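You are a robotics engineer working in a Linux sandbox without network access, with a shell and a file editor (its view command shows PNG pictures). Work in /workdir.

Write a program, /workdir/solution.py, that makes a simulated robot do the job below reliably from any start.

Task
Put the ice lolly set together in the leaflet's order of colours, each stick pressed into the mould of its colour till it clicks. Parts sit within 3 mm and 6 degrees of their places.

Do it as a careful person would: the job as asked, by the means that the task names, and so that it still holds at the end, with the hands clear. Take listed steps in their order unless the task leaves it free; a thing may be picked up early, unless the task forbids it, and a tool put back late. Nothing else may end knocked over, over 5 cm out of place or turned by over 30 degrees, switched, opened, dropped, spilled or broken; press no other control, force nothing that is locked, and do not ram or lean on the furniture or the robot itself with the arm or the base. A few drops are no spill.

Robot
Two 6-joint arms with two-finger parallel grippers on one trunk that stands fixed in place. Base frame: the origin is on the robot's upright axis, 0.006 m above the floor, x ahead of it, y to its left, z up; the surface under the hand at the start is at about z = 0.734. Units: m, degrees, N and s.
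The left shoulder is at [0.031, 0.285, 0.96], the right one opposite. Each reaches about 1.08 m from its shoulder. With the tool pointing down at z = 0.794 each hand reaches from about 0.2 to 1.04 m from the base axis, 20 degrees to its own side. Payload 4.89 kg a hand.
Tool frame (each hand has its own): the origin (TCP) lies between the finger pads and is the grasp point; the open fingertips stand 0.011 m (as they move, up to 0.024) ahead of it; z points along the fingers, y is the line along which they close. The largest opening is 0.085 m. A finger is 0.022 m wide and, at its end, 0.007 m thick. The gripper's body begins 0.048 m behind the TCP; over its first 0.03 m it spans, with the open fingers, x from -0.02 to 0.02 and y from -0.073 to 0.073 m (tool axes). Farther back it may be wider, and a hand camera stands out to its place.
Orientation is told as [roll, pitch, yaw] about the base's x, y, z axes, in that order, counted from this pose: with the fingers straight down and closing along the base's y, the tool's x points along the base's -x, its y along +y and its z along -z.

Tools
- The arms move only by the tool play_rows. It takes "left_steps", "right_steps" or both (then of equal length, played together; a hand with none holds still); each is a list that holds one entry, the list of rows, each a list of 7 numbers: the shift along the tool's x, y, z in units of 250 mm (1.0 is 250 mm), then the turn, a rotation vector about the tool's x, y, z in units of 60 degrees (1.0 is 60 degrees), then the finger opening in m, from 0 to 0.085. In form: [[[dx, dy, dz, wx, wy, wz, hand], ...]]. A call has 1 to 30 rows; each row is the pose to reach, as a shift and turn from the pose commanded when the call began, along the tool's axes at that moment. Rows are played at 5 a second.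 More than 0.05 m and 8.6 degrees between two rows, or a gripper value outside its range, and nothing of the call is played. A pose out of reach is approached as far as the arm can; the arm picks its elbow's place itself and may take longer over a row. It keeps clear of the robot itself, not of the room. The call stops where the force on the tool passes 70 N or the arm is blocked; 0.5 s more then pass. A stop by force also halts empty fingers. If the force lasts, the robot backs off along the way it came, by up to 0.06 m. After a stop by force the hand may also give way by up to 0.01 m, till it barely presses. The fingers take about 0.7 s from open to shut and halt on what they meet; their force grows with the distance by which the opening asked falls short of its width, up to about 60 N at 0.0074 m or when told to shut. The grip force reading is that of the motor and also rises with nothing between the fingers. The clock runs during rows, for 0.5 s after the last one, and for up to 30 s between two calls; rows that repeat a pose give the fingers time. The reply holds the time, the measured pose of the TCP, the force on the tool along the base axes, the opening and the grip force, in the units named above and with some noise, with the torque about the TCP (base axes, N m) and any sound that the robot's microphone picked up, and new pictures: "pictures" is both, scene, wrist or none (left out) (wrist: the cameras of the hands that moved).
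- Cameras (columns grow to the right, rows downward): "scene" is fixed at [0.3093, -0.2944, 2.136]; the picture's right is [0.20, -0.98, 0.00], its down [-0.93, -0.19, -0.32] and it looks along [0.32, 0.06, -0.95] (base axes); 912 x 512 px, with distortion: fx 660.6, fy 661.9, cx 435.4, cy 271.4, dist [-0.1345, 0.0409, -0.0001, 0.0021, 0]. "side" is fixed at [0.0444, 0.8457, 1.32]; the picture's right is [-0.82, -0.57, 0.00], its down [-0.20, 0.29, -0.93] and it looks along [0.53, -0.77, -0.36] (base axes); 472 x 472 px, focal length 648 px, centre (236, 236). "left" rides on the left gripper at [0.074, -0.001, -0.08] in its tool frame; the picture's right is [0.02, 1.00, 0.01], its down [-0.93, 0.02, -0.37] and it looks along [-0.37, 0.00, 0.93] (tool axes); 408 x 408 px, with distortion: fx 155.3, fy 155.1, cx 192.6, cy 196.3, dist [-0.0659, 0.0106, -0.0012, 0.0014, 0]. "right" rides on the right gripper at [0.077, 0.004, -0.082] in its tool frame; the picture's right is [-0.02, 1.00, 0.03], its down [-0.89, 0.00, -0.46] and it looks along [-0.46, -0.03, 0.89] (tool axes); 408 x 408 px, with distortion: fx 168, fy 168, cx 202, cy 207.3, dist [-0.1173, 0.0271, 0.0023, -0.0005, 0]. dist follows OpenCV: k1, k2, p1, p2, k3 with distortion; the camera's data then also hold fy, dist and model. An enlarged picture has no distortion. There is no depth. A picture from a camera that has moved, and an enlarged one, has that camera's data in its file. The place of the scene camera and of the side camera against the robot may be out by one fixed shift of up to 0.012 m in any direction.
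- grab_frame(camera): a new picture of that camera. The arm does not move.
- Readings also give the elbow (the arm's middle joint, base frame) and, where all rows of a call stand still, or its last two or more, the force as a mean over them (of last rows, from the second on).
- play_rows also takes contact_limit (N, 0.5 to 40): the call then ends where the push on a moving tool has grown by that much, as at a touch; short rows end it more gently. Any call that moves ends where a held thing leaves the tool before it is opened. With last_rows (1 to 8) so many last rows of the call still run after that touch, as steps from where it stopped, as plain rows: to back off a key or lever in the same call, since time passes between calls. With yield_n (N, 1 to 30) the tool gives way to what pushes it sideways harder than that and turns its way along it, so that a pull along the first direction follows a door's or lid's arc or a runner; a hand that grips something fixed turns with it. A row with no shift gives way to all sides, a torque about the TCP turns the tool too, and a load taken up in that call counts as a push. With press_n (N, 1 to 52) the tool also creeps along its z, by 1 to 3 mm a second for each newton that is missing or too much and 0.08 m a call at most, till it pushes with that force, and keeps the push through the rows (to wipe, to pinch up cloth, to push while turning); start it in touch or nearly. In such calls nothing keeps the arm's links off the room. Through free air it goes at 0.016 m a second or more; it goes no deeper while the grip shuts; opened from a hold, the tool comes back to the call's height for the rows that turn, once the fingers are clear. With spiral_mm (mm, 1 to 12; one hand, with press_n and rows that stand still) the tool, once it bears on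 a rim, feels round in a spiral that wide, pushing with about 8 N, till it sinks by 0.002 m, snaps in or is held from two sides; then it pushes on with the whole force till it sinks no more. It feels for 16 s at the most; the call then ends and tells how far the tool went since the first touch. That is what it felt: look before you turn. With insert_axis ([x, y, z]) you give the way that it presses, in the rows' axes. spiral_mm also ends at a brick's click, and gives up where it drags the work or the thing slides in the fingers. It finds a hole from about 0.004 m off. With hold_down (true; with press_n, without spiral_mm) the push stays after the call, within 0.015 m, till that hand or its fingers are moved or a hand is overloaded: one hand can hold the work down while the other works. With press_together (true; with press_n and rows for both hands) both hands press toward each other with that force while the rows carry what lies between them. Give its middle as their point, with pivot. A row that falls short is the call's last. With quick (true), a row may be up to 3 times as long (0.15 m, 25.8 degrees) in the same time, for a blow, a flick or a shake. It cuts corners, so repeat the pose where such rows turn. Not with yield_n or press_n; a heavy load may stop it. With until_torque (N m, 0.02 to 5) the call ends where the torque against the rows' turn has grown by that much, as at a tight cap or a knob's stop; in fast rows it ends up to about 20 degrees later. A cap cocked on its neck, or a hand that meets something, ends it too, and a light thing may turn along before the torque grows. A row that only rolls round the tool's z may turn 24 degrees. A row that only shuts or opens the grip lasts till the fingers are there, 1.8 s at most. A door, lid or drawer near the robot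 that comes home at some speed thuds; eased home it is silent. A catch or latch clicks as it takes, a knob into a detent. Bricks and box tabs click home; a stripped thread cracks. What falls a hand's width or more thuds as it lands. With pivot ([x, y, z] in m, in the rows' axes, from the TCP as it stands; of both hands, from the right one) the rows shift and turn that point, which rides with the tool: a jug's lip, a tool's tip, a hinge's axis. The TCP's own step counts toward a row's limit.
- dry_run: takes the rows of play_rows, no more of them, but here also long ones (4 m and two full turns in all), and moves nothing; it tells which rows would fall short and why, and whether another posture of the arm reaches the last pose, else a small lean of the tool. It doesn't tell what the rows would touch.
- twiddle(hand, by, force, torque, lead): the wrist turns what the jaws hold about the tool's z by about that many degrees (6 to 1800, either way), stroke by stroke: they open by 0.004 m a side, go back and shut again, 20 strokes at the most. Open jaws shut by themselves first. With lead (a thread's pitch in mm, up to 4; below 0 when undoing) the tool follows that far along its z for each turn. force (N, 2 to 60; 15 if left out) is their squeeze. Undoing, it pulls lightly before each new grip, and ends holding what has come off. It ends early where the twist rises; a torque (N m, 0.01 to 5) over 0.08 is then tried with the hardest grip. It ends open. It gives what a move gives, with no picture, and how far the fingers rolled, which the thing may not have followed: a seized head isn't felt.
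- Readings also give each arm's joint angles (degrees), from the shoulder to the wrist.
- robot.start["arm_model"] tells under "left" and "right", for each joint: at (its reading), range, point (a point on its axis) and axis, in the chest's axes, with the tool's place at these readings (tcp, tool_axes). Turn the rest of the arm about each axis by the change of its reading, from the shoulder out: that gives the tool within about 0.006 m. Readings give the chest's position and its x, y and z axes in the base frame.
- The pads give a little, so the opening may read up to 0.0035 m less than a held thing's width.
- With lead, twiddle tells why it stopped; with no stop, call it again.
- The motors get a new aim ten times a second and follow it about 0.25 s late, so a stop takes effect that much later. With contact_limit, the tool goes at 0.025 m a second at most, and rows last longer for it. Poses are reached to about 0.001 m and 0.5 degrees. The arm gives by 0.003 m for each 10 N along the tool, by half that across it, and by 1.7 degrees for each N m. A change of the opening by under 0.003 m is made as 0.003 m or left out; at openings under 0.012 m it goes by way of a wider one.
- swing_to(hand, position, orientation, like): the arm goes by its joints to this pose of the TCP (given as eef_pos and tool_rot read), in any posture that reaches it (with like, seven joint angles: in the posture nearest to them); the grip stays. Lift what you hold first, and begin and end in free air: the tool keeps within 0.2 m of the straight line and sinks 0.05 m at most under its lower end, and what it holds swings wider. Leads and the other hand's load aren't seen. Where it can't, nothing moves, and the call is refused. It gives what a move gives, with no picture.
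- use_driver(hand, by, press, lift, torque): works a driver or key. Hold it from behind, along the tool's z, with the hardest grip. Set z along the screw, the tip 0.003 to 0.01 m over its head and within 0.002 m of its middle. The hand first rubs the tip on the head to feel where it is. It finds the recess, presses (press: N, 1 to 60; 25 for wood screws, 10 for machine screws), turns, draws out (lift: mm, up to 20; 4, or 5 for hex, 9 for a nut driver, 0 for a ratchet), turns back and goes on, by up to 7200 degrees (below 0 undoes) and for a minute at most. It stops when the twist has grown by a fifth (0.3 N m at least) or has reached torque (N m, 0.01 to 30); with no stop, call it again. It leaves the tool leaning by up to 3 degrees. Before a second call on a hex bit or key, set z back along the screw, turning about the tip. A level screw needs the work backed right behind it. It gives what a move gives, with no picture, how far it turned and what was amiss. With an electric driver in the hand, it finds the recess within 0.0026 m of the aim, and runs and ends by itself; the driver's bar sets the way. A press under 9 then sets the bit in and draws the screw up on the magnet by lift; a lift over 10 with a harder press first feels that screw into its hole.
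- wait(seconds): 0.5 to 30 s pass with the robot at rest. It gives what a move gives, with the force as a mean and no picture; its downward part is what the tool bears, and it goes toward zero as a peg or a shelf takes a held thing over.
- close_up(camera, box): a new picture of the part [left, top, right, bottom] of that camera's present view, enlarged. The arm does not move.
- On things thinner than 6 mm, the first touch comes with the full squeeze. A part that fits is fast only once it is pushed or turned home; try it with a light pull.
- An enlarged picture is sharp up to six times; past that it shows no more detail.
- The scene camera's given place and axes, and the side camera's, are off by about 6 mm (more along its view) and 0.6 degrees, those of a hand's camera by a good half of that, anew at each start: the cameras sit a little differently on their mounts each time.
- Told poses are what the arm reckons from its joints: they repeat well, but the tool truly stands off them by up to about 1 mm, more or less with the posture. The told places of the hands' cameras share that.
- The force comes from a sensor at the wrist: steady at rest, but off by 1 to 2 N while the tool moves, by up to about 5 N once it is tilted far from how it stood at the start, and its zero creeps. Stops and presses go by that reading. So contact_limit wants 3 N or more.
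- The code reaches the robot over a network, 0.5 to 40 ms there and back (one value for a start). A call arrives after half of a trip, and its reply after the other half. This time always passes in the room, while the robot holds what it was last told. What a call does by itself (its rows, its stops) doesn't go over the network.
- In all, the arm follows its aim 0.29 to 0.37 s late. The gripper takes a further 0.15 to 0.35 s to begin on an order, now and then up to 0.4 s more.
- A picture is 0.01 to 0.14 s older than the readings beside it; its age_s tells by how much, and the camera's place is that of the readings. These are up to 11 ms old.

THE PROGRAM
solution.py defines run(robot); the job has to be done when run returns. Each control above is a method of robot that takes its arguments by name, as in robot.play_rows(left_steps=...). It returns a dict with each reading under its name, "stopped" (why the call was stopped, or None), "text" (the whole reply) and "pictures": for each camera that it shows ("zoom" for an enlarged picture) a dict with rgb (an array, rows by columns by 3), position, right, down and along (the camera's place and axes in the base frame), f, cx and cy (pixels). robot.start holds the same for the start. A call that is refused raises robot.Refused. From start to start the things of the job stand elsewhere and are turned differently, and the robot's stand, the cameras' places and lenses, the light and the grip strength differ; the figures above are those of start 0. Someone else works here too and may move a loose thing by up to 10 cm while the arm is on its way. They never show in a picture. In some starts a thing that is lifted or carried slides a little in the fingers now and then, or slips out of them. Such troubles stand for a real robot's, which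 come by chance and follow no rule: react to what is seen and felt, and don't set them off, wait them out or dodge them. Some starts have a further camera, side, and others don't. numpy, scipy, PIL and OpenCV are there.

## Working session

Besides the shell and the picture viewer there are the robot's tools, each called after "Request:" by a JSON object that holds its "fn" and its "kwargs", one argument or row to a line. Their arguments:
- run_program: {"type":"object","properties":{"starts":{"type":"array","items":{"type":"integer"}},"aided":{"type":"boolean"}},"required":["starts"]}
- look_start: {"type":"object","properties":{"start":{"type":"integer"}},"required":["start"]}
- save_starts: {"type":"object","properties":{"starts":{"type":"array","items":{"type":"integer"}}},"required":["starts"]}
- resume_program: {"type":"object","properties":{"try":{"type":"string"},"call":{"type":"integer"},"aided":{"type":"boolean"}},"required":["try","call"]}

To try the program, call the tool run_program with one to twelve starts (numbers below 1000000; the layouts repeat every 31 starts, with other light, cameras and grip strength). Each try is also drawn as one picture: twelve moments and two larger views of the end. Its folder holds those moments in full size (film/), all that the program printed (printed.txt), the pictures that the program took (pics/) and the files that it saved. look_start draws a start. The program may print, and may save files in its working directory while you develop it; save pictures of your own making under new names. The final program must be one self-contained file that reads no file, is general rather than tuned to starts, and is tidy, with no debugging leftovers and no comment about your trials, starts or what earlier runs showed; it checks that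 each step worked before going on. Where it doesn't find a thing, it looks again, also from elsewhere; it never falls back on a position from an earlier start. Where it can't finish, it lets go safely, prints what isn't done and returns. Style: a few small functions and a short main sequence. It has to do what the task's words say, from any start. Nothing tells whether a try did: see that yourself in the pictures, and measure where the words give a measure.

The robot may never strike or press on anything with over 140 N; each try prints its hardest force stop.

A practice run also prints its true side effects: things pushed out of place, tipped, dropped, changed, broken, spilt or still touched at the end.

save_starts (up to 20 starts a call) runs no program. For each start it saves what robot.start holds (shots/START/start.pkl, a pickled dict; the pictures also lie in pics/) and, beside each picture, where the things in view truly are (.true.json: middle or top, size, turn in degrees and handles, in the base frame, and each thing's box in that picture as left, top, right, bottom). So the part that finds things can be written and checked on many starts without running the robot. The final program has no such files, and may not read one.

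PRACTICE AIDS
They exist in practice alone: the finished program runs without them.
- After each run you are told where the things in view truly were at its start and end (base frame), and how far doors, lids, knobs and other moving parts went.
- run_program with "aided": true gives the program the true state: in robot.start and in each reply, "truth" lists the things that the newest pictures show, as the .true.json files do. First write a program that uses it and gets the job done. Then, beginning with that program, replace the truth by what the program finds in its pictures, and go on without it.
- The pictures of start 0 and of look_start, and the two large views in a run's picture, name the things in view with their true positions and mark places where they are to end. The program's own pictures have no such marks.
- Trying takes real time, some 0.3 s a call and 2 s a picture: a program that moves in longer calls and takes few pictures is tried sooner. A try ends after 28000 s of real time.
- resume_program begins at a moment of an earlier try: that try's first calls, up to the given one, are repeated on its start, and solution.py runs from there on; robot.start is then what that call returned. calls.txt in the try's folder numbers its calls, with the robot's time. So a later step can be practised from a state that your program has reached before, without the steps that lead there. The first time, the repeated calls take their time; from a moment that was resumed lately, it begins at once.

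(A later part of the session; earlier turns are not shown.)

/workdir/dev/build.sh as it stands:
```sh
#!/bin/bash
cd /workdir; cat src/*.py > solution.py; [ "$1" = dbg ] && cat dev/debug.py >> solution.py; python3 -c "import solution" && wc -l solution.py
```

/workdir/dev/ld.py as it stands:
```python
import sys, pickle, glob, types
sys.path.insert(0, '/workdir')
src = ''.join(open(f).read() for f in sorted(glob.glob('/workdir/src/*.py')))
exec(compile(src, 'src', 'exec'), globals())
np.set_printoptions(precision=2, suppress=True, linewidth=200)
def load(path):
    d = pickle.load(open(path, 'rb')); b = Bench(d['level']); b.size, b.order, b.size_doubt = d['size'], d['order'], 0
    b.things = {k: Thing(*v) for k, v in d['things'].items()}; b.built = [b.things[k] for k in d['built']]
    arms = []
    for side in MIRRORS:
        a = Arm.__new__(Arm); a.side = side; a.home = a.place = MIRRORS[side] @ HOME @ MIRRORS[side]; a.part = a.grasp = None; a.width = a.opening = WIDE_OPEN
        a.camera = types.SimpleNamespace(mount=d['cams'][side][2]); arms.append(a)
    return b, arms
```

Request:
{"fn": "resume_program", "kwargs": {
  "try": "035_start201",
  "call": 241,
  "aided": true
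}}

```text
start 201: the program ran to its end; ended at 501 s after 57 calls; force stops 0; side effects: none; picture: runs/038_start201/film.png
truly, at the start (base frame, m): lolly stand middle [0.734, -0.034, 0.777], turned -7.0 degrees; lolly rack middle [0.848, 0.315, 0.757], turned 180.0 degrees; lolly mould middle [0.776, 0.082, 0.775], turned -60.0 degrees; lolly mould middle [0.951, -0.003, 0.775], turned -172.0 degrees; lolly mould middle [0.858, 0.222, 0.78], turned -94.0 degrees; lolly mould middle [0.696, 0.221, 0.775], turned -131.0 degrees; lolly mould middle [0.782, 0.227, 0.78], turned -94.0 degrees; lolly mould middle [1.047, 0.216, 0.775], turned 61.0 degrees; lolly stick middle [0.82, -0.205, 0.749], turned 1.0 degrees; lolly stick middle [0.689, -0.336, 0.755], turned 73.0 degrees; lolly stick middle [0.999, -0.406, 0.749], turned 105.0 degrees; lolly stick middle [0.913, -0.207, 0.749], turned -51.0 degrees; lolly stick middle [0.827, -0.309, 0.784], turned 92.0 degrees; lolly stick middle [0.83, -0.378, 0.784], turned 92.0 degrees; mould board middle [0.854, 0.227, 0.757], turned -94.0 degrees; stick board middle [0.824, -0.345, 0.757], turned -88.0 degrees
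truly, at the end (base frame, m): lolly stand middle [0.734, -0.034, 0.777], turned -7.0 degrees; lolly rack middle [0.734, -0.034, 0.807], turned 173.0 degrees; lolly mould middle [0.644, -0.023, 0.792], turned -7.0 degrees; lolly mould middle [0.68, -0.026, 0.792], turned 172.0 degrees; lolly mould middle [0.716, -0.031, 0.792], turned -7.0 degrees; lolly mould middle [0.753, -0.036, 0.792], turned 173.0 degrees; lolly mould middle [0.788, -0.041, 0.792], turned 173.0 degrees; lolly mould middle [0.824, -0.045, 0.792], turned 173.0 degrees; lolly stick middle [0.82, -0.205, 0.749], turned 1.0 degrees; lolly stick middle [0.689, -0.336, 0.755], turned 73.0 degrees; lolly stick middle [0.999, -0.406, 0.749], turned 105.0 degrees; lolly stick middle [0.913, -0.207, 0.749], turned -51.0 degrees; lolly stick middle [0.827, -0.309, 0.784], turned 92.0 degrees; lolly stick middle [0.83, -0.378, 0.784], turned 92.0 degrees; mould board middle [0.854, 0.227, 0.757], turned -94.0 degrees; lolly leaflet middle [1.1, -0.106, 0.867], turned -90.0 degrees
```

Request:
{"fn": "resume_program", "kwargs": {
  "try": "035_start201",
  "call": 155,
  "aided": true
}}

```text
start 201: the program ran to its end; ended at 347 s after 61 calls; force stops 0; side effects: none; picture: runs/039_start201/film.png
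truly, at the start (base frame, m): lolly stand middle [0.734, -0.034, 0.777], turned -7.0 degrees; lolly rack middle [0.848, 0.315, 0.757], turned 180.0 degrees; lolly mould middle [0.776, 0.082, 0.775], turned -60.0 degrees; lolly mould middle [0.951, -0.003, 0.775], turned -172.0 degrees; lolly mould middle [0.858, 0.222, 0.78], turned -94.0 degrees; lolly mould middle [0.696, 0.221, 0.775], turned -131.0 degrees; lolly mould middle [0.782, 0.227, 0.78], turned -94.0 degrees; lolly mould middle [1.047, 0.216, 0.775], turned 61.0 degrees; lolly stick middle [0.82, -0.205, 0.749], turned 1.0 degrees; lolly stick middle [0.689, -0.336, 0.755], turned 73.0 degrees; lolly stick middle [0.999, -0.406, 0.749], turned 105.0 degrees; lolly stick middle [0.913, -0.207, 0.749], turned -51.0 degrees; lolly stick middle [0.827, -0.309, 0.784], turned 92.0 degrees; lolly stick middle [0.83, -0.378, 0.784], turned 92.0 degrees; mould board middle [0.854, 0.227, 0.757], turned -94.0 degrees; stick board middle [0.824, -0.345, 0.757], turned -88.0 degrees
truly, at the end (base frame, m): lolly stand middle [0.734, -0.034, 0.777], turned -7.0 degrees; lolly rack middle [0.734, -0.034, 0.807], turned 173.0 degrees; lolly mould middle [0.644, -0.023, 0.792], turned -7.0 degrees; lolly mould middle [0.68, -0.026, 0.792], turned 172.0 degrees; lolly mould middle [0.716, -0.031, 0.792], turned -7.0 degrees; lolly mould middle [0.753, -0.036, 0.792], turned 173.0 degrees; lolly mould middle [0.788, -0.041, 0.792], turned 173.0 degrees; lolly mould middle [1.096, 0.223, 0.746], turned 155.0 degrees; lolly stick middle [0.82, -0.205, 0.749], turned 1.0 degrees; lolly stick middle [0.689, -0.336, 0.755], turned 73.0 degrees; lolly stick middle [0.999, -0.406, 0.749], turned 105.0 degrees; lolly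 stick middle [0.913, -0.207, 0.749], turned -51.0 degrees; lolly stick middle [0.827, -0.309, 0.784], turned 92.0 degrees; lolly stick middle [0.83, -0.378, 0.784], turned 92.0 degrees; mould board middle [0.854, 0.227, 0.757], turned -94.0 degrees; lolly leaflet middle [1.1, -0.106, 0.867], turned -90.0 degrees
```

```bash
cd /workdir && cut -c1-170 runs/038_start201/log.txt | head -40; echo; cut -c1-170 runs/039_start201/log.txt | head -40
```

```text
[0 #6]  stand True 0.72 moved [ 0.4 -0.1  0.8] d1
[0 #16] found [('red mould', 0.93, 0.3)]
[0 #16] surveyed, missing [] level 0.7340 size 0.9524
[413 #19] follow left red mould True 0.94 moved [ 1.7  1.7 -2.6] err [-0.1  0.4  0.2] tilt 86/86 d2
[413 #19] DRAG red mould left slant 50 [-34.3  12.2  14.8] [-86.6  50.    0. ]
[424 #22]   . left {'contact_limit': 4} [1098.6  237.3  777. ] F [ 1.6 -1.9  2.1] g 0.0 r8 force on the tool chang 
[426 #23]   . left {'press_n': 7} [1098.6  237.4  776.8] F [ 0.3 -1.6  6.2] g 0.0  
[431 #24]   . left {'press_n': 7} [1012.6  286.2  776.8] F [ 2.8 -3.6  7.5] g 0.0  
[439 #28] follow left red mould True 0.95 moved [ 1.  -0.4 -0.6] err [ 0.4  0.9 -0.3] tilt 85/86 d3
[439 #28] plan red mould left low w38 skew 0 lean 110 cost 0.3 slant 25 room [0. 6.] 0.1s
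[441 #30] follow left red mould True 0.93 moved [ 0.4 -0.1 -0.2] err [ 0.8  0.8 -0.5] tilt 85/86 d4
[441 #30] plan red mould left low w38 skew 0 lean 110 cost 0.3 slant 25 room [0. 6.] 0.1s
[448 #34]  gripped 37.9/38.1
[450 #35] hand over top w45 skew 0 lean 10 cost 0.4 slants 50 65 5.8s
[462 #38]  held 0.87 slid [-0.   0.   0.1  0.2  0.3 -0. ] err [ 0.7  0.4 -0.1] tilt 73/73 d5
[467 #40]  taker sees 0.77 [0.5 0.7 0.2 0.1 0.3 0.1] err [-0.8  1.2  0.1] tilt 73/73 d6
[475 #44]  gripped 44.9/44.8
[490 #51]  held 0.73 slid [ 0.2 -0.   0.3 -0.1  0.4 -0.2] err [-0.   0.3 -1. ] tilt 0/1 d7
[490 #52]  stand True 0.81 moved [-0.4  0.3 -0.6] d8
[498 #54]   . right {'contact_limit': 5} [821.  -43.6 839.6] F [-0.6  0.   1.1] g 0.0449 r20 force on the tool chan 
[498 #54]  feel True [ 0.3  0.3 -0.4]
[498 #54]  press False [ 0.3  0.3 -0.4]
[500 #57]  stand True 0.8 moved [ 0.6 -0.1 -0.5] d9
[500 #57] SEATED red mould 0.84 [ 0.1  0.2 -0.1] err [ 0.6  1.  -1.1] tilt 0/0 d10
[500 #57] cpu 15.318261838

[0 #6]  stand True 0.72 moved [ 0.4 -0.1  0.8] d1
[0 #16] found [('red mould', 0.91, 0.3)]
[0 #16] surveyed, missing [] level 0.7340 size 0.9524
[271 #19] follow left red mould True 0.92 moved [ 0.3  0.2 -0.2] err [ 0.1  0.7 -0.9] tilt 91/91 d2
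[271 #19] DRAG red mould left slant 20 [-38.9   8.7  26.1] [  0. 100.   0.]
[285 #22]   . left {'contact_limit': 4} [1000.7  181.7  784.4] F [ 1.  -0.7  1.5] g 0.0 r8 force on the tool chang 
[287 #23]   . left {'press_n': 7} [1000.9  182.   783.9] F [ 0.4 -0.9  6.9] g 0.0  
[292 #24]   . left {'press_n': 7} [1001.2  281.5  779.9] F [ 0.2 -3.7  7. ] g 0.0  
[298 #27] follow left red mould True 0.88 moved [ 1.   1.5 -2.2] err [ 0.1  1.2 -0.1] tilt 86/86 d3
[298 #27] plan red mould left top w45 skew -12 lean 100 cost 4.6 slant 19 room [3.2 1.5] 0.4s
[302 #29] follow left red mould True 0.9 moved [-0.6  0.2 -0. ] err [-0.5  1.4 -0.1] tilt 86/86 d4
[302 #29] plan red mould left top w45 skew -12 lean 100 cost 4.6 slant 19 room [3.2 1.5] 0.4s
[310 #33]  gripped 47.3/44.8
[312 #34] hand over low w38 skew 0 lean 160 cost 0.0 slants 50 50 2.2s
[316 #35]   . left {} [1010.5  242.7  886.8] F [ 0.6 -1.   0.5] g 0.0312 r4 held thing left the too 
[316 #35] !! Trouble: the red mould slipped out of the fingers.
[322 #40]  stand True 0.72 moved [-0.2 -0.1  0.7] d5
[322 #50] found [('red mould', 0.87, 0.3)]
[322 #50] surveyed, missing [] level 0.7340 size 0.9524
[331 #53] follow left red mould True 0.95 moved [ 1.5  1.3 -2.3] err [-0.6  1.  -0. ] tilt 86/86 d6
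[331 #53] plan red mould left low w38 skew 0 lean 130 cost 0.3 slant 44 room [0.4 3. ] 0.1s
[338 #56] follow left red mould True 0.91 moved [-0.   0.3 -0.4] err [-0.6  1.2 -0.4] tilt 85/86 d7
[338 #56] plan red mould left low w38 skew 0 lean 130 cost 0.3 slant 45 room [0.8 3. ] 0.1s
[345 #60]  gripped 37.9/38.1
[347 #61]   . left {} [1082.   229.4  822.4] F [ 1.  -1.9  0.6] g 0.03 r6 held thing left the too 
[347 #61] !! Trouble: the red mould slipped out of the fingers.
[347 #61] cpu 15.956059495
```

```bash
cd /workdir; dev/build.sh dbg
```

```text
1920 solution.py
```

Request:
{"fn": "run_program", "kwargs": {
  "starts": [212,213,214,215,216,217,218,219,220,221,222,223],
  "aided": true
}}

```text
start 212: the program ran to its end; ended at 613 s after 320 calls; force stops 0; side effects: none; picture: runs/040_start212/film.png
truly, at the start (base frame, m): lolly stand middle [0.731, 0.105, 0.777], turned -153.0 degrees; lolly rack middle [0.87, 0.407, 0.757], turned 176.0 degrees; lolly mould middle [0.958, 0.108, 0.775], turned 71.0 degrees; lolly mould middle [0.88, -0.097, 0.775], turned 169.0 degrees; lolly mould middle [0.702, 0.335, 0.775], turned -114.0 degrees; lolly mould middle [0.786, 0.269, 0.781], turned 89.0 degrees; lolly mould middle [0.942, 0.184, 0.775], turned 111.0 degrees; lolly mould middle [0.864, 0.337, 0.781], turned 89.0 degrees; lolly stick middle [0.78, -0.126, 0.749], turned -38.0 degrees; lolly stick middle [0.784, -0.028, 0.749], turned 87.0 degrees; lolly stick middle [0.965, -0.362, 0.749], turned 169.0 degrees; lolly stick middle [0.945, -0.041, 0.749], turned 87.0 degrees; lolly stick middle [0.828, -0.203, 0.784], turned 81.0 degrees; lolly stick middle [0.818, -0.272, 0.784], turned 85.0 degrees; mould board middle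 [0.859, 0.342, 0.757], turned -91.0 degrees; stick board middle [0.818, -0.237, 0.757], turned -99.0 degrees
truly, at the end (base frame, m): lolly stand middle [0.731, 0.105, 0.777], turned -153.0 degrees; lolly rack middle [0.731, 0.106, 0.807], turned 27.0 degrees; lolly mould middle [0.813, 0.147, 0.792], turned 27.0 degrees; lolly mould middle [0.78, 0.13, 0.792], turned -153.0 degrees; lolly mould middle [0.747, 0.113, 0.792], turned -154.0 degrees; lolly mould middle [0.714, 0.097, 0.792], turned 27.0 degrees; lolly mould middle [0.682, 0.081, 0.792], turned 28.0 degrees; lolly mould middle [0.649, 0.064, 0.792], turned 27.0 degrees; lolly stick middle [0.813, 0.147, 0.826], turned -153.0 degrees; lolly stick middle [0.78, 0.13, 0.826], turned 28.0 degrees; lolly stick middle [0.747, 0.113, 0.826], turned -154.0 degrees; lolly stick middle [0.714, 0.097, 0.826], turned 27.0 degrees; lolly stick middle [0.682, 0.081, 0.826], turned 26.0 degrees; lolly stick middle [0.649, 0.064, 0.826], turned 27.0 degrees
The set is put together.

start 213: the program ran to its end; ended at 637 s after 347 calls; force stops 0; side effects: none; picture: runs/040_start213/film.png
truly, at the start (base frame, m): lolly stand middle [0.757, -0.006, 0.777], turned -95.0 degrees; lolly rack middle [0.878, 0.361, 0.757], turned -5.0 degrees; lolly mould middle [0.868, 0.269, 0.781], turned -95.0 degrees; lolly mould middle [0.86, -0.013, 0.775], turned 136.0 degrees; lolly mould middle [0.696, 0.274, 0.775], turned -40.0 degrees; lolly mould middle [0.946, 0.081, 0.775], turned -17.0 degrees; lolly mould middle [0.868, 0.062, 0.775], turned 101.0 degrees; lolly mould middle [0.782, 0.204, 0.781], turned -95.0 degrees; lolly stick middle [0.94, -0.382, 0.748], turned -8.0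 degrees; lolly stick middle [0.794, -0.316, 0.784], turned -105.0 degrees; lolly stick middle [0.881, -0.117, 0.748], turned 17.0 degrees; lolly stick middle [0.677, -0.204, 0.755], turned -149.0 degrees; lolly stick middle [0.651, -0.28, 0.754], turned -153.0 degrees; lolly stick middle [0.807, -0.245, 0.784], turned -97.0 degrees; yellow t-shirt middle [0.744, -0.512, 0.766], its own corners (two of the hem, then the upper outer ends) [[0.663, -0.511, 0.734], [0.738, -0.502, 0.734], [0.779, -0.615, 0.734], [0.695, -0.436, 0.734]], the middle of its top edge [0.833, -0.544, 0.735], 20% lying open; stick board middle [0.795, -0.279, 0.756], turned -101.0 degrees
truly, at the end (base frame, m): lolly stand middle [0.757, -0.006, 0.777], turned -95.0 degrees; lolly rack middle [0.756, -0.006, 0.809], turned 85.0 degrees; lolly mould middle [0.764, 0.089, 0.793], turned -96.0 degrees; lolly mould middle [0.761, 0.05, 0.793], turned 85.0 degrees; lolly mould middle [0.757, 0.013, 0.793], turned -95.0 degrees; lolly mould middle [0.755, -0.025, 0.793], turned -96.0 degrees; lolly mould middle [0.751, -0.063, 0.793], turned 85.0 degrees; lolly mould middle [0.748, -0.101, 0.793], turned -95.0 degrees; lolly stick middle [0.765, 0.089, 0.829], turned -96.0 degrees; lolly stick middle [0.761, 0.05, 0.828], turned -95.0 degrees; lolly stick middle [0.758, 0.012, 0.828], turned -95.0 degrees; lolly stick middle [0.755, -0.025, 0.829], turned -96.0 degrees; lolly stick middle [0.751, -0.063, 0.829], turned -95.0 degrees; lolly stick middle [0.749, -0.101, 0.829], turned -95.0 degrees
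The set is put together.

start 214: the program ran to its end; ended at 674 s after 378 calls; force stops 0; side effects: none; picture: runs/040_start214/film.png
truly, at the start (base frame, m): lolly stand middle [0.762, -0.01, 0.787], turned -85.0 degrees; lolly rack middle [0.806, 0.367, 0.766], turned -175.0 degrees; lolly mould middle [0.945, 0.101, 0.785], turned -31.0 degrees; lolly mould middle [0.87, 0.009, 0.785], turned 140.0 degrees; lolly mould middle [0.668, 0.29, 0.791], turned 134.0 degrees; lolly mould middle [0.82, 0.272, 0.791], turned 95.0 degrees; lolly mould middle [1.043, 0.273, 0.764], turned 96.0 degrees; lolly mould middle [0.678, 0.194, 0.791], turned -19.0 degrees; lolly stick middle [0.875, -0.309, 0.795], turned -84.0 degrees; lolly stick middle [0.721, -0.234, 0.763], turned -81.0 degrees; lolly stick middle [0.932, -0.384, 0.757], turned -78.0 degrees; lolly stick middle [0.869, -0.233, 0.795], turned -85.0 degrees; lolly stick middle [0.747, -0.279, 0.795], turned 33.0 degrees; lolly stick middle [1.055, -0.302, 0.757], turned -104.0 degrees; mould board middle [0.814, 0.276, 0.765], turned -84.0 degrees; red flannel middle [0.779, 0.515, 0.756], its own corners [[0.773, 0.514, 0.744], [0.865, 0.609, 0.745], [0.889, 0.43, 0.743], [0.637, 0.448, 0.743]], 50% lying open
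truly, at the end (base frame, m): lolly stand middle [0.762, -0.01, 0.787], turned -85.0 degrees; lolly rack middle [0.762, -0.011, 0.82], turned 96.0 degrees; lolly mould middle [0.753, 0.088, 0.803], turned -85.0 degrees; lolly mould middle [0.755, 0.048, 0.803], turned -84.0 degrees; lolly mould middle [0.76, 0.009, 0.803], turned 95.0 degrees; lolly mould middle [0.763, -0.031, 0.803], turned 96.0 degrees; lolly mould middle [0.767, -0.07, 0.803], turned -84.0 degrees; lolly mould middle [0.772, -0.11, 0.803], turned -85.0 degrees; lolly stick middle [0.753, 0.088, 0.841], turned -85.0 degrees; lolly stick middle [0.756, 0.048, 0.841], turned -85.0 degrees; lolly stick middle [0.76, 0.009, 0.841], turned -85.0 degrees; lolly stick middle [0.763, -0.031, 0.841], turned -84.0 degrees; lolly stick middle [0.768, -0.07, 0.841], turned 95.0 degrees; lolly stick middle [0.772, -0.11, 0.841], turned 95.0 degrees
The set is put together.

start 215: the program ran to its end; ended at 704 s after 343 calls; force stops 0; side effects: none; picture: runs/040_start215/film.png
truly, at the start (base frame, m): lolly stand middle [0.711, -0.129, 0.779], turned -177.0 degrees; lolly rack middle [0.833, 0.269, 0.758], turned -2.0 degrees; lolly mould middle [0.751, 0.104, 0.783], turned 88.0 degrees; lolly mould middle [0.865, 0.013, 0.777], turned 112.0 degrees; lolly mould middle [0.611, 0.105, 0.746], turned 10.0 degrees; lolly mould middle [0.936, 0.01, 0.777], turned -58.0 degrees; lolly mould middle [0.77, 0.006, 0.777], turned -98.0 degrees; lolly mould middle [0.835, 0.175, 0.783], turned 88.0 degrees; lolly stick middle [0.94, -0.163, 0.75], turned 83.0 degrees; lolly stick middle [0.804, -0.41, 0.786], turned 91.0 degrees; lolly stick middle [0.936, -0.236, 0.75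], turned -2.0 degrees; lolly stick middle [0.662, -0.411, 0.756], turned 89.0 degrees; lolly stick middle [0.65, -0.307, 0.754], turned -170.0 degrees; lolly stick middle [0.803, -0.337, 0.786], turned -92.0 degrees; mould board middle [0.83, 0.18, 0.757], turned -92.0 degrees; stick board middle [0.799, -0.374, 0.757], turned -89.0 degrees
truly, at the end (base frame, m): lolly stand middle [0.712, -0.129, 0.779], turned -177.0 degrees; lolly rack middle [0.712, -0.129, 0.811], turned 3.0 degrees; lolly mould middle [0.809, -0.124, 0.795], turned 4.0 degrees; lolly mould middle [0.77, -0.125, 0.795], turned -177.0 degrees; lolly mould middle [0.732, -0.128, 0.795], turned 3.0 degrees; lolly mould middle [0.693, -0.13, 0.795], turned 3.0 degrees; lolly mould middle [0.654, -0.132, 0.795], turned -177.0 degrees; lolly mould middle [0.616, -0.135, 0.795], turned 3.0 degrees; lolly stick middle [0.809, -0.124, 0.831], turned 4.0 degrees; lolly stick middle [0.77, -0.125, 0.831], turned 3.0 degrees; lolly stick middle [0.732, -0.128, 0.831], turned 3.0 degrees; lolly stick middle [0.693, -0.13, 0.831], turned 4.0 degrees; lolly stick middle [0.654, -0.132, 0.831], turned 3.0 degrees; lolly stick middle [0.616, -0.134, 0.831], turned -177.0 degrees
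The set is put together.

start 216: the program ran to its end; ended at 569 s after 330 calls; force stops 0; side effects: none; picture: runs/040_start216/film.png
truly, at the start (base frame, m): lolly stand middle [0.769, 0.008, 0.776], turned 36.0 degrees; lolly rack middle [0.863, 0.362, 0.757], turned 177.0 degrees; lolly mould middle [0.984, 0.1, 0.774], turned 16.0 degrees; lolly mould middle [0.855, 0.294, 0.78], turned 84.0 degrees; lolly mould middle [0.777, 0.302, 0.78], turned 84.0 degrees; lolly mould middle [0.933, -0.081, 0.774], turned 129.0 degrees; lolly mould middle [1.106, 0.276, 0.774], turned -171.0 degrees; lolly mould middle [0.714, 0.274, 0.78], turned -51.0 degrees; lolly stick middle [0.845, -0.201, 0.784], turned -93.0 degrees; lolly stick middle [0.767, -0.197, 0.784], turned -93.0 degrees; lolly stick middle [0.89, -0.336, 0.748], turned -13.0 degrees; lolly stick middle [0.675, -0.188, 0.748], turned 153.0 degrees; lolly stick middle [0.841, -0.272, 0.784], turned -99.0 degrees; lolly stick middle [0.736, -0.332, 0.748], turned 156.0 degrees; mould board middle [0.851, 0.299, 0.756], turned -96.0 degrees
truly, at the end (base frame, m): lolly stand middle [0.769, 0.008, 0.776], turned 36.0 degrees; lolly rack middle [0.769, 0.008, 0.808], turned 36.0 degrees; lolly mould middle [0.694, -0.046, 0.792], turned 36.0 degrees; lolly mould middle [0.725, -0.025, 0.792], turned 36.0 degrees; lolly mould middle [0.754, -0.003, 0.792], turned 36.0 degrees; lolly mould middle [0.785, 0.019, 0.792], turned -144.0 degrees; lolly mould middle [0.814, 0.04, 0.792], turned -144.0 degrees; lolly mould middle [0.845, 0.063, 0.792], turned 36.0 degrees; lolly stick middle [0.695, -0.047, 0.827], turned -144.0 degrees; lolly stick middle [0.725, -0.025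, 0.827], turned -144.0 degrees; lolly stick middle [0.754, -0.004, 0.827], turned -144.0 degrees; lolly stick middle [0.785, 0.019, 0.827], turned 36.0 degrees; lolly stick middle [0.815, 0.04, 0.827], turned -144.0 degrees; lolly stick middle [0.845, 0.062, 0.827], turned -144.0 degrees
The set is put together.

start 217: the program ran to its end; ended at 749 s after 412 calls; force stops 0; side effects: none; picture: runs/040_start217/film.png
truly, at the start (base frame, m): lolly stand middle [0.695, -0.17, 0.776], turned 135.0 degrees; lolly rack middle [0.87, 0.17, 0.757], turned 170.0 degrees; lolly mould middle [0.859, -0.208, 0.774], turned -122.0 degrees; lolly mould middle [0.966, -0.082, 0.753], turned -163.0 degrees; lolly mould middle [0.693, 0.117, 0.746], turned 106.0 degrees; lolly mould middle [0.779, 0.029, 0.78], turned 86.0 degrees; lolly mould middle [0.86, 0.092, 0.78], turned 86.0 degrees; lolly mould middle [0.936, 0.087, 0.78], turned 86.0 degrees; lolly stick middle [0.586, -0.384, 0.749], turned 87.0 degrees; lolly stick middle [0.672, -0.357, 0.749], turned 74.0 degrees; lolly stick middle [0.879, -0.305, 0.749], turned -174.0 degrees; lolly stick middle [0.956, -0.538, 0.749], turned -75.0 degrees; lolly stick middle [0.792, -0.486, 0.783], turned -92.0 degrees; lolly stick middle [0.795, -0.416, 0.783], turned -92.0 degrees; stick board middle [0.789, -0.451, 0.756], turned -92.0 degrees; yellow t-shirt middle [0.733, -0.68, 0.768], its own corners (two of the hem, then the upper outer ends) [[0.652, -0.68, 0.736], [0.726, -0.67, 0.736], [0.768, -0.783, 0.735], [0.684, -0.605, 0.735]], the middle of its top edge [0.821, -0.712, 0.736], 20% lying open
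truly, at the end (base frame, m): lolly stand middle [0.695, -0.171, 0.776], turned 135.0 degrees; lolly rack middle [0.696, -0.171, 0.807], turned -45.0 degrees; lolly mould middle [0.759, -0.235, 0.791], turned -45.0 degrees; lolly mould middle [0.733, -0.21, 0.791], turned -45.0 degrees; lolly mould middle [0.708, -0.184, 0.791], turned -46.0 degrees; lolly mould middle [0.683, -0.158, 0.791], turned 135.0 degrees; lolly mould middle [0.657, -0.132, 0.791], turned 135.0 degrees; lolly mould middle [0.632, -0.106, 0.791], turned 135.0 degrees; lolly stick middle [0.759, -0.235, 0.825], turned 134.0 degrees; lolly stick middle [0.733, -0.21, 0.825], turned -46.0 degrees; lolly stick middle [0.708, -0.184, 0.825], turned -46.0 degrees; lolly stick middle [0.684, -0.158, 0.825], turned -46.0 degrees; lolly stick middle [0.658, -0.132, 0.825], turned 134.0 degrees; lolly stick middle [0.632, -0.106, 0.825], turned -45.0 degrees
The set is put together.

start 218: the program ran to its end; ended at 598 s after 332 calls; force stops 0; side effects: none; picture: runs/040_start218/film.png
truly, at the start (base frame, m): lolly stand middle [0.78, 0.088, 0.782], turned -96.0 degrees; lolly rack middle [0.849, 0.456, 0.761], turned -172.0 degrees; lolly mould middle [0.938, 0.199, 0.779], turned 164.0 degrees; lolly mould middle [0.845, 0.299, 0.786], turned 94.0 degrees; lolly mould middle [0.694, 0.323, 0.786], turned -52.0 degrees; lolly mould middle [0.84, 0.374, 0.786], turned 94.0 degrees; lolly mould middle [0.921, 0.127, 0.779], turned 170.0 degrees; lolly mould middle [0.761, 0.294, 0.786], turned 94.0 degrees; lolly stick middle [0.848, -0.072, 0.752], turned -16.0 degrees; lolly stick middle [0.694, -0.005, 0.752], turned 168.0 degrees; lolly stick middle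 [0.969, -0.049, 0.752], turned 24.0 degrees; lolly stick middle [0.876, -0.145, 0.789], turned -92.0 degrees; lolly stick middle [0.869, -0.22, 0.789], turned -95.0 degrees; lolly stick middle [1.03, -0.159, 0.756], turned 46.0 degrees; stick board middle [0.867, -0.182, 0.76], turned -95.0 degrees; yellow t-shirt middle [0.85, -0.411, 0.769], its own corners (two of the hem, then the upper outer ends) [[0.771, -0.424, 0.737], [0.843, -0.402, 0.737], [0.902, -0.508, 0.736], [0.79, -0.344, 0.736]], the middle of its top edge [0.943, -0.429, 0.737], 20% lying open
truly, at the end (base frame, m): lolly stand middle [0.782, 0.085, 0.782], turned -96.0 degrees; lolly rack middle [0.782, 0.085, 0.815], turned -96.0 degrees; lolly mould middle [0.792, 0.185, 0.798], turned 84.0 degrees; lolly mould middle [0.788, 0.145, 0.798], turned 84.0 degrees; lolly mould middle [0.785, 0.105, 0.798], turned -96.0 degrees; lolly mould middle [0.78, 0.065, 0.798], turned 84.0 degrees; lolly mould middle [0.777, 0.026, 0.798], turned 84.0 degrees; lolly mould middle [0.773, -0.014, 0.798], turned 84.0 degrees; lolly stick middle [0.792, 0.184, 0.836], turned -96.0 degrees; lolly stick middle [0.789, 0.145, 0.836], turned -96.0 degrees; lolly stick middle [0.785, 0.105, 0.836], turned -96.0 degrees; lolly stick middle [0.781, 0.065, 0.836], turned -96.0 degrees; lolly stick middle [0.777, 0.026, 0.836], turned -96.0 degrees; lolly stick middle [0.774, -0.014, 0.836], turned 84.0 degrees
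The set is put together.

start 219: the program ran to its end; ended at 538 s after 303 calls; force stops 0; side effects: none; picture: runs/040_start219/film.png
truly, at the start (base frame, m): lolly stand middle [0.776, -0.004, 0.781], turned 87.0 degrees; lolly rack middle [0.872, 0.365, 0.762], turned -1.0 degrees; lolly mould middle [0.876, -0.123, 0.779], turned 3.0 degrees; lolly mould middle [0.802, 0.282, 0.785], turned -87.0 degrees; lolly mould middle [0.879, 0.286, 0.785], turned -87.0 degrees; lolly mould middle [0.971, 0.15, 0.779], turned -168.0 degrees; lolly mould middle [0.956, 0.289, 0.785], turned -86.0 degrees; lolly mould middle [0.717, 0.269, 0.779], turned 69.0 degrees; lolly stick middle [0.714, -0.207, 0.759], turned 76.0 degrees; lolly stick middle [0.853, -0.2, 0.788], turned -90.0 degrees; lolly stick middle [0.937, -0.038, 0.753], turned -168.0 degrees; lolly stick middle [0.777, -0.27, 0.788], turned 93.0 degrees; lolly stick middle [0.854, -0.269, 0.788], turned 91.0 degrees; lolly stick middle [1.063, -0.25, 0.763], turned 126.0 degrees; yellow t-shirt middle [0.814, -0.487, 0.772], its own corners (two of the hem, then the upper outer ends) [[0.733, -0.494, 0.74], [0.806, -0.478, 0.74], [0.858, -0.588, 0.74], [0.759, -0.416, 0.74]], the middle of its top edge [0.905, -0.512, 0.74], 20% lying open; stick board middle [0.849, -0.235, 0.761], turned -89.0 degrees
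truly, at the end (base frame, m): lolly stand middle [0.775, -0.003, 0.781], turned 87.0 degrees; lolly rack middle [0.776, -0.003, 0.812], turned -92.0 degrees; lolly mould middle [0.772, -0.095, 0.796], turned 88.0 degrees; lolly mould middle [0.773, -0.059, 0.796], turned -92.0 degrees; lolly mould middle [0.775, -0.021, 0.796], turned -92.0 degrees; lolly mould middle [0.777, 0.015, 0.796], turned -92.0 degrees; lolly mould middle [0.778, 0.052, 0.796], turned -92.0 degrees; lolly mould middle [0.779, 0.088, 0.796], turned 87.0 degrees; lolly stick middle [0.773, -0.095, 0.831], turned 88.0 degrees; lolly stick middle [0.773, -0.059, 0.83], turned -92.0 degrees; lolly stick middle [0.776, -0.021, 0.83], turned -92.0 degrees; lolly stick middle [0.777, 0.015, 0.83], turned 88.0 degrees; lolly stick middle [0.778, 0.052, 0.83], turned 88.0 degrees; lolly stick middle [0.779, 0.088, 0.83], turned 88.0 degrees
The set is put together.

start 220: the program ran to its end; ended at 554 s after 304 calls; force stops 0; side effects: none; picture: runs/040_start220/film.png
truly, at the start (base frame, m): lolly stand middle [0.758, -0.034, 0.788], turned 166.0 degrees; lolly rack middle [0.871, 0.343, 0.77], turned 169.0 degrees; lolly mould middle [0.707, 0.308, 0.786], turned -50.0 degrees; lolly mould middle [1.056, 0.219, 0.786], turned -61.0 degrees; lolly mould middle [0.798, 0.29, 0.792], turned 79.0 degrees; lolly mould middle [0.777, 0.127, 0.786], turned 16.0 degrees; lolly mould middle [0.776, 0.069, 0.786], turned -97.0 degrees; lolly mould middle [0.87, 0.276, 0.792], turned -100.0 degrees; lolly stick middle [0.885, 0.073, 0.762], turned -49.0 degrees; lolly stick middle [0.794, -0.314, 0.795], turned 100.0 degrees; lolly stick middle [0.984, -0.352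, 0.762], turned 133.0 degrees; lolly stick middle [0.665, -0.138, 0.762], turned -18.0 degrees; lolly stick middle [0.739, -0.153, 0.762], turned -77.0 degrees; lolly stick middle [0.782, -0.247, 0.795], turned 100.0 degrees; stick board middle [0.784, -0.282, 0.769], turned -80.0 degrees; yellow t-shirt middle [0.74, -0.498, 0.781], its own corners (two of the hem, then the upper outer ends) [[0.66, -0.497, 0.749], [0.734, -0.488, 0.749], [0.776, -0.601, 0.748], [0.692, -0.422, 0.748]], the middle of its top edge [0.829, -0.531, 0.749], 20% lying open
truly, at the end (base frame, m): lolly stand middle [0.759, -0.033, 0.788], turned 166.0 degrees; lolly rack middle [0.759, -0.033, 0.818], turned -14.0 degrees; lolly mould middle [0.844, -0.055, 0.803], turned 166.0 degrees; lolly mould middle [0.811, -0.046, 0.803], turned -14.0 degrees; lolly mould middle [0.777, -0.038, 0.803], turned -14.0 degrees; lolly mould middle [0.742, -0.029, 0.803], turned -14.0 degrees; lolly mould middle [0.708, -0.021, 0.803], turned -14.0 degrees; lolly mould middle [0.674, -0.012, 0.803], turned 166.0 degrees; lolly stick middle [0.844, -0.055, 0.836], turned 166.0 degrees; lolly stick middle [0.811, -0.046, 0.837], turned 167.0 degrees; lolly stick middle [0.777, -0.038, 0.836], turned -14.0 degrees; lolly stick middle [0.742, -0.029, 0.836], turned -14.0 degrees; lolly stick middle [0.709, -0.021, 0.836], turned 165.0 degrees; lolly stick middle [0.674, -0.011, 0.836], turned 165.0 degrees
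The set is put together.

start 221: the program ran to its end; ended at 569 s after 336 calls; force stops 0; side effects: none; picture: runs/040_start221/film.png
truly, at the start (base frame, m): lolly stand middle [0.744, 0.11, 0.776], turned -87.0 degrees; lolly rack middle [0.818, 0.485, 0.756], turned 3.0 degrees; lolly mould middle [0.863, 0.073, 0.774], turned -113.0 degrees; lolly mould middle [0.827, 0.391, 0.78], turned 94.0 degrees; lolly mould middle [0.603, 0.361, 0.743], turned 173.0 degrees; lolly mould middle [0.944, 0.184, 0.774], turned 121.0 degrees; lolly mould middle [0.949, 0.243, 0.774], turned -97.0 degrees; lolly mould middle [0.748, 0.314, 0.78], turned 93.0 degrees; lolly stick middle [0.634, -0.07, 0.747], turned -135.0 degrees; lolly stick middle [0.836, -0.115, 0.784], turned 95.0 degrees; lolly stick middle [0.852, -0.261, 0.747], turned -31.0 degrees; lolly stick middle [0.843, -0.188, 0.784], turned 92.0 degrees; lolly stick middle [0.806, -0.063, 0.751], turned 39.0 degrees; lolly stick middle [0.697, -0.21, 0.752], turned 68.0 degrees; stick board middle [0.834, -0.152, 0.755], turned -85.0 degrees; yellow t-shirt middle [0.822, -0.394, 0.765], its own corners (two of the hem, then the upper outer ends) [[0.742, -0.406, 0.733], [0.814, -0.386, 0.732], [0.872, -0.492, 0.732], [0.763, -0.327, 0.732]], the middle of its top edge [0.914, -0.414, 0.733], 20% lying open
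truly, at the end (base frame, m): lolly stand middle [0.744, 0.11, 0.776], turned -87.0 degrees; lolly rack middle [0.744, 0.11, 0.809], turned 93.0 degrees; lolly mould middle [0.74, 0.208, 0.793], turned -87.0 degrees; lolly mould middle [0.741, 0.169, 0.793], turned 93.0 degrees; lolly mould middle [0.743, 0.129, 0.793], turned -87.0 degrees; lolly mould middle [0.745, 0.091, 0.793], turned 93.0 degrees; lolly mould middle [0.748, 0.052, 0.793], turned -87.0 degrees; lolly mould middle [0.75, 0.013, 0.793], turned 92.0 degrees; lolly stick middle [0.74, 0.208, 0.83], turned -88.0 degrees; lolly stick middle [0.742, 0.169, 0.829], turned 93.0 degrees; lolly stick middle [0.744, 0.129, 0.829], turned -87.0 degrees; lolly stick middle [0.746, 0.091, 0.829], turned 93.0 degrees; lolly stick middle [0.748, 0.052, 0.829], turned -87.0 degrees; lolly stick middle [0.75, 0.013, 0.829], turned -88.0 degrees
The set is put together.

start 222: the program ran to its end; ended at 1023 s after 725 calls; force stops 0; side effects: none; picture: runs/040_start222/film.png
truly, at the start (base frame, m): lolly stand middle [0.784, -0.013, 0.795], turned -84.0 degrees; lolly rack middle [0.861, 0.367, 0.774], turned -9.0 degrees; lolly mould middle [0.852, 0.271, 0.799], turned -100.0 degrees; lolly mould middle [0.962, 0.305, 0.799], turned 97.0 degrees; lolly mould middle [0.769, 0.284, 0.799], turned 79.0 degrees; lolly mould middle [0.979, -0.077, 0.793], turned -87.0 degrees; lolly mould middle [0.903, 0.071, 0.793], turned 75.0 degrees; lolly mould middle [0.697, 0.235, 0.799], turned 139.0 degrees; lolly stick middle [1.001, -0.136, 0.775], turned 1.0 degrees; lolly stick middle [0.719, -0.263, 0.771], turned 66.0 degrees; lolly stick middle [0.733, -0.352, 0.768],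 turned -101.0 degrees; lolly stick middle [0.695, -0.198, 0.768], turned -113.0 degrees; lolly stick middle [0.865, -0.316, 0.803], turned -92.0 degrees; lolly stick middle [0.869, -0.24, 0.803], turned -93.0 degrees; stick board middle [0.862, -0.278, 0.773], turned -93.0 degrees; yellow t-shirt middle [0.853, -0.514, 0.782], its own corners (two of the hem, then the upper outer ends) [[0.773, -0.526, 0.75], [0.845, -0.505, 0.75], [0.904, -0.611, 0.75], [0.793, -0.447, 0.75]], the middle of its top edge [0.946, -0.532, 0.75], 20% lying open
truly, at the end (base frame, m): lolly stand middle [0.783, -0.014, 0.795], turned -84.0 degrees; lolly rack middle [0.784, -0.013, 0.828], turned -84.0 degrees; lolly mould middle [0.773, 0.086, 0.811], turned -84.0 degrees; lolly mould middle [0.777, 0.047, 0.811], turned -84.0 degrees; lolly mould middle [0.781, 0.006, 0.811], turned 96.0 degrees; lolly mould middle [0.785, -0.033, 0.811], turned 96.0 degrees; lolly mould middle [0.79, -0.072, 0.811], turned 96.0 degrees; lolly mould middle [0.794, -0.112, 0.811], turned 96.0 degrees; lolly stick middle [0.773, 0.087, 0.849], turned 96.0 degrees; lolly stick middle [0.778, 0.047, 0.849], turned -84.0 degrees; lolly stick middle [0.782, 0.006, 0.849], turned -84.0 degrees; lolly stick middle [0.786, -0.033, 0.849], turned 96.0 degrees; lolly stick middle [0.79, -0.072, 0.849], turned -84.0 degrees; lolly stick middle [0.794, -0.112, 0.849], turned -84.0 degrees
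The set is put together.

start 223: the program ran to its end; ended at 613 s after 337 calls; force stops 0; side effects: none; picture: runs/040_start223/film.png
truly, at the start (base frame, m): lolly stand middle [0.715, -0.086, 0.794], turned 34.0 degrees; lolly rack middle [0.899, 0.314, 0.773], turned -17.0 degrees; lolly mould middle [0.673, 0.079, 0.76], turned -129.0 degrees; lolly mould middle [0.876, 0.221, 0.798], turned -107.0 degrees; lolly mould middle [0.796, 0.245, 0.798], turned 73.0 degrees; lolly mould middle [0.73, 0.256, 0.798], turned -176.0 degrees; lolly mould middle [1.009, 0.223, 0.798], turned -117.0 degrees; lolly mould middle [0.973, 0.022, 0.792], turned -172.0 degrees; lolly stick middle [0.663, -0.255, 0.77], turned 18.0 degrees; lolly stick middle [0.668, -0.346, 0.77], turned 84.0 degrees; lolly stick middle [0.938, -0.282, 0.801], turned 173.0 degrees; lolly stick middle [0.894, 0.039, 0.764], turned 62.0 degrees; lolly stick middle [0.816, -0.288, 0.802], turned 89.0 degrees; lolly stick middle [0.815, -0.362, 0.802], turned -91.0 degrees; stick board middle [0.811, -0.324, 0.772], turned -91.0 degrees; yellow t-shirt middle [0.76, -0.555, 0.781], its own corners (two of the hem, then the upper outer ends) [[0.679, -0.556, 0.75], [0.754, -0.546, 0.749], [0.796, -0.659, 0.749], [0.711, -0.48, 0.749]], the middle of its top edge [0.849, -0.587, 0.75], 20% lying open
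truly, at the end (base frame, m): lolly stand middle [0.715, -0.086, 0.794], turned 34.0 degrees; lolly rack middle [0.715, -0.086, 0.827], turned 34.0 degrees; lolly mould middle [0.634, -0.141, 0.81], turned -146.0 degrees; lolly mould middle [0.666, -0.119, 0.81], turned -146.0 degrees; lolly mould middle [0.699, -0.096, 0.81], turned 34.0 degrees; lolly mould middle [0.732, -0.075, 0.81], turned -146.0 degrees; lolly mould middle [0.764, -0.052, 0.81], turned -146.0 degrees; lolly mould middle [0.798, -0.03, 0.81], turned -146.0 degrees; lolly stick middle [0.634, -0.141, 0.848], turned 34.0 degrees; lolly stick middle [0.667, -0.12, 0.848], turned -144.0 degrees; lolly stick middle [0.699, -0.096, 0.847], turned -146.0 degrees; lolly stick middle [0.732, -0.075, 0.847], turned -146.0 degrees; lolly stick middle [0.764, -0.052, 0.847], turned 34.0 degrees; lolly stick middle [0.798, -0.031, 0.847], turned -146.0 degrees
The set is put together.
```

```bash
cd /workdir; dev/tr 040 | cut -c1-160
```

```text
== 040_start212
== 040_start213
  Trouble: the fingers shut to 33.3 mm, not on the yellow stick. #244
== 040_start214
  Trouble: the yellow mould slipped out of the fingers. #72
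  Trouble: the fingers shut to 0.0 mm, not on the purple stick. #329
== 040_start215
== 040_start216
== 040_start217
  Trouble: the orange stick slipped out of the fingers. #309
  Trouble: the right camera can't be brought to look there. #319 #328 #337 #346 #355
== 040_start218
== 040_start219
== 040_start220
== 040_start221
== 040_start222
  Trouble: the yellow mould is not where it was. #85
  Trouble: no finger can get at the yellow mould. #131 #175 #221 #268 #315
  Trouble: no hand can grip the yellow mould where it lies. #557
  Trouble: no finger can get at the yellow mould. #587
== 040_start223
```

```bash
cd /workdir && dev/lg 040 217 300 322 170; python3 dev/why.py 040 217 "orange stick" 1;  echo; dev/lg 040 222 80 135 170; echo ...; dev/lg 040 222 555 700 170 | head -40
```

```text
[605 #303] follow right orange stick True 0.87 moved [-1. 1.5 3.6] err [0.8 0.6 0.2] tilt 1/1 d67
[605 #303] plan orange stick right top w11 skew 0 lean 0 cost 0.0 slant 1 room [0. 6.] 0.2s
[613 #307] gripped 10.8/10.9
[618 #309] . right {} [713.2 -216.7 995.2] F [0.2 -0.7 0. ] g 0.0041 r10 held thing left the to 
[618 #309] !! Trouble: the orange stick slipped out of the fingers.
[622 #313] stand True 0.73 moved [0.5 -1. -0.4] d68
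[622 #319] found [('orange stick', 0.68, 0.0), ('orange stick', 0.91, 0.1)]
[622 #319] surveyed, missing [] level 0.7340 size 0.9508
[622 #319] !! Trouble: the right camera can't be brought to look there.
[622 #322] stand True 0.73 moved [0.1 -0. -0.3] d69
orange stick at [ 0.38 -0.49  0.75] axis [ 0.85  0.47 -0.22] x [-0.1  -0.28 -0.96] {'table': -1.3}
   2.2 low 10 z 13 lean 130 slant 35 strain 3.7 {'orange stick': 2.2}
   2.2 low 10 z 13 lean 130 slant 49 strain 0.0 {'orange stick': 2.2}
   2.2 low 10 z 10 lean 130 slant 35 strain 3.6 {'orange stick': 2.2}
   2.2 low 10 z 10 lean 130 slant 49 strain 0.0 {'orange stick': 2.2}
   2.2 low 10 z 15 lean 120 slant 29 strain 2.0 {'orange stick': 2.2}
   2.2 low 10 z 15 lean 120 slant 47 strain 0.0 {'orange stick': 2.2}
  reachable 2774

[111 #81] stand True 0.79 moved [0.1 0.7 0.1] d15
[111 #81] SEATED purple mould 0.8 [0. 0.5 -0.4] err [0.6 0.4 1.2] tilt 0/0 d16
[111 #81] plan yellow mould left top w49 skew 0 lean 10 cost 0.0 slant 9 room [0. 6.] 0.1s
[114 #83] follow left yellow mould True 0.64 moved [14.4 -10.3 -4.3] err [2. -0.5 -4. ] tilt 40/34 d17
[114 #83] plan yellow mould left top w28 skew 0 lean 30 cost 0.1 slant 29 room [0.3 3. ] 0.2s
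[118 #85] follow left yellow mould False 0.51 moved [0. 0. 0.] err [2. -0.5 -4. ] tilt 40/34 d18
[118 #85] !! Trouble: the yellow mould is not where it was.
[126 #90] stand True 0.84 moved [-0.4 -1.2 0.1] d19
[126 #128] found [('yellow mould', 0.66, 0.6)]
[126 #128] surveyed, missing [] level 0.7487 size 1.0475
[146 #131] follow right yellow mould False 0.46 moved [0. 0. 0.] err [208.7 -107.4 -18.1] tilt 87/0 d20
[146 #131] !! Trouble: no finger can get at the yellow mould.
...
[770 #555] . right {'press_n': 6} [794.1 -111.8 893.9] F [0.1 -0.4 6.2] g 0.012 
[770 #555] press True [-0.1 -0.6 0.1]
[773 #557] !! Trouble: no hand can grip the yellow mould where it lies.
[778 #561] stand True 0.81 moved [-0.5 -0.4 1.1] d76
[778 #584] found [('yellow mould', 0.67, 0.6), ('yellow mould', 0.58, 0.6)]
[778 #584] surveyed, missing [] level 0.7487 size 1.0475
[793 #587] follow right yellow mould False 0.32 moved [0. 0. 0.] err [393.9 -72.3 -36.1] tilt 87/0 d77
[793 #587] !! Trouble: no finger can get at the yellow mould.
[803 #592] stand True 0.81 moved [-0.3 -0.1 0.8] d78
[816 #639] found [('yellow mould', 0.63, 0.2), ('yellow mould', 0.6, 0.5), ('yellow mould', 0.62, 0.5)]
[816 #639] surveyed, missing [] level 0.7487 size 1.0475
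[838 #641] follow left yellow mould True 0.71 moved [-6.8 -2.5 4. ] err [2.2 0.3 -1.6] tilt 34/34 d79
[838 #641] plan yellow mould left top w28 skew 0 lean 30 cost 0.1 slant 36 room [0. 6.] 0.1s
[840 #643] follow left yellow mould True 0.85 moved [-1.2 0.8 1.6] err [1. 1.1 0. ] tilt 34/34 d80
[840 #643] plan yellow mould left top w28 skew 0 lean 30 cost 0.1 slant 35 room [0. 6.] 0.1s
[849 #647] gripped 28.3/28.3
[851 #648] hand over low w21 skew 0 lean 120 cost 0.0 slants 50 42 10.6s
[868 #651] held 0.77 slid [-0.4 0.2 -0.2 0.1 0.2 0.3] err [0.5 1.1 -0.9] tilt 79/79 d81
[874 #654] taker sees 0.9 [0.7 1.1 0.4 -0.2 -0. -0.3] err [-0.4 0.4 0. ] tilt 79/79 d82
[881 #658] gripped 20.9/21.0
[888 #661] hand over top w49 skew 0 lean 10 cost 0.0 slants 60 71 11.9s
[902 #663] held 0.85 slid [-0.1 -0.1 -0.2 0. -0.4 0.2] err [0.3 -0.3 -0.3] tilt 66/67 d83
[908 #666] taker sees 0.78 [-0.7 -0.1 -1. 0.4 0.3 -0.1] err [0.4 1.9 -0. ] tilt 67/67 d84
[916 #670] gripped 49.2/49.2
[932 #677] held 0.77 slid [-1.2 0.1 3.5 0.3 -1.6 0.2] err [1. 0.2 0.3] tilt 2/2 d85
[932 #678] stand True 0.78 moved [0.9 1.3 -0.9] d86
[940 #680] . left {cl 5} [777.5 45.3 862.1] F [0.9 -0.4 2.5] g 0.0492 r20 force on the tool chan 
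[940 #680] feel True [0.4 0.2 -1.2]
[940 #680] press False [0.4 0.2 -1.2]
[943 #683] stand True 0.73 moved [0. 0.4 -0.3] d87
[943 #683] SEATED yellow mould 0.81 [0.3 0.7 -0.3] err [-0.2 0.6 1.7] tilt 0/0 d88
[943 #683] plan yellow stick right low w10 skew 0 lean 100 cost 0.0 slant 4 room [0. 6.] 0.2s
[955 #687] follow right yellow stick True 0.93 moved [-0.1 0.2 -0. ] err [-0.3 1.3 0.4] tilt 104/104 d89
[955 #687] plan yellow stick right low w10 skew 0 lean 100 cost 0.0 slant 4 room [0. 6.] 0.1s
[964 #691] gripped 10.3/10.5
[966 #692] hand over top w12 skew 0 lean 0 cost 0.0 slants 50 52 0.7s
[971 #694] held 0.64 slid [0.3 -0.1 0.1 -0. -0.4 0. ] err [-0.9 0.6 0.8] tilt 51/51 d90
[977 #696] taker sees 0.81 [-0.6 0.5 -0.9 -0.1 -0.1 0.1] err [-0.5 1.8 0.9] tilt 51/51 d91
[984 #700] gripped 12.0/12.0
```

```bash
cd /workdir && dev/sh 040 222 3 0.6 17 18 20 77 79 80; cat dev/sh; grep -n "found" runs/040_start222/log.txt | cut -c1-250
```

```text
#!/bin/bash
# sh RUN START COLS SCALE n n n
cd /workdir; rm -f v/*.jpg; d=runs/$1_start$2; c=$3; s=$4; shift 4
python3 dev/tile.py v/a.jpg $c $s $(for n in "$@"; do printf "$d/d%03d.jpg " $n; done)
8:[45 #51] found [('purple mould', 0.83, 0.2), ('green mould', 0.83, 0.1), ('orange mould', 0.83, 0.3), ('blue mould', 0.82, 0.0), ('yellow mould', 0.84, 0.2), ('red mould', 0.77, 0.3)]
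9:[45 #51] found [('blue stick', 0.88, 0.0), ('green stick', 0.87, 0.1), ('orange stick', 0.89, 0.2), ('purple stick', 0.79, 0.1), ('red stick', 0.88, 0.0), ('yellow stick', 0.91, 0.0)]
39:[126 #128] found [('yellow mould', 0.66, 0.6)]
44:[156 #172] found [('yellow mould', 0.66, 0.6)]
49:[189 #218] found [('yellow mould', 0.66, 0.6), ('yellow mould', 0.59, 0.6)]
54:[224 #265] found [('yellow mould', 0.66, 0.6)]
59:[260 #312] found [('yellow mould', 0.68, 0.6)]
206:[778 #584] found [('yellow mould', 0.67, 0.6), ('yellow mould', 0.58, 0.6)]
211:[816 #639] found [('yellow mould', 0.63, 0.2), ('yellow mould', 0.6, 0.5), ('yellow mould', 0.62, 0.5)]
```

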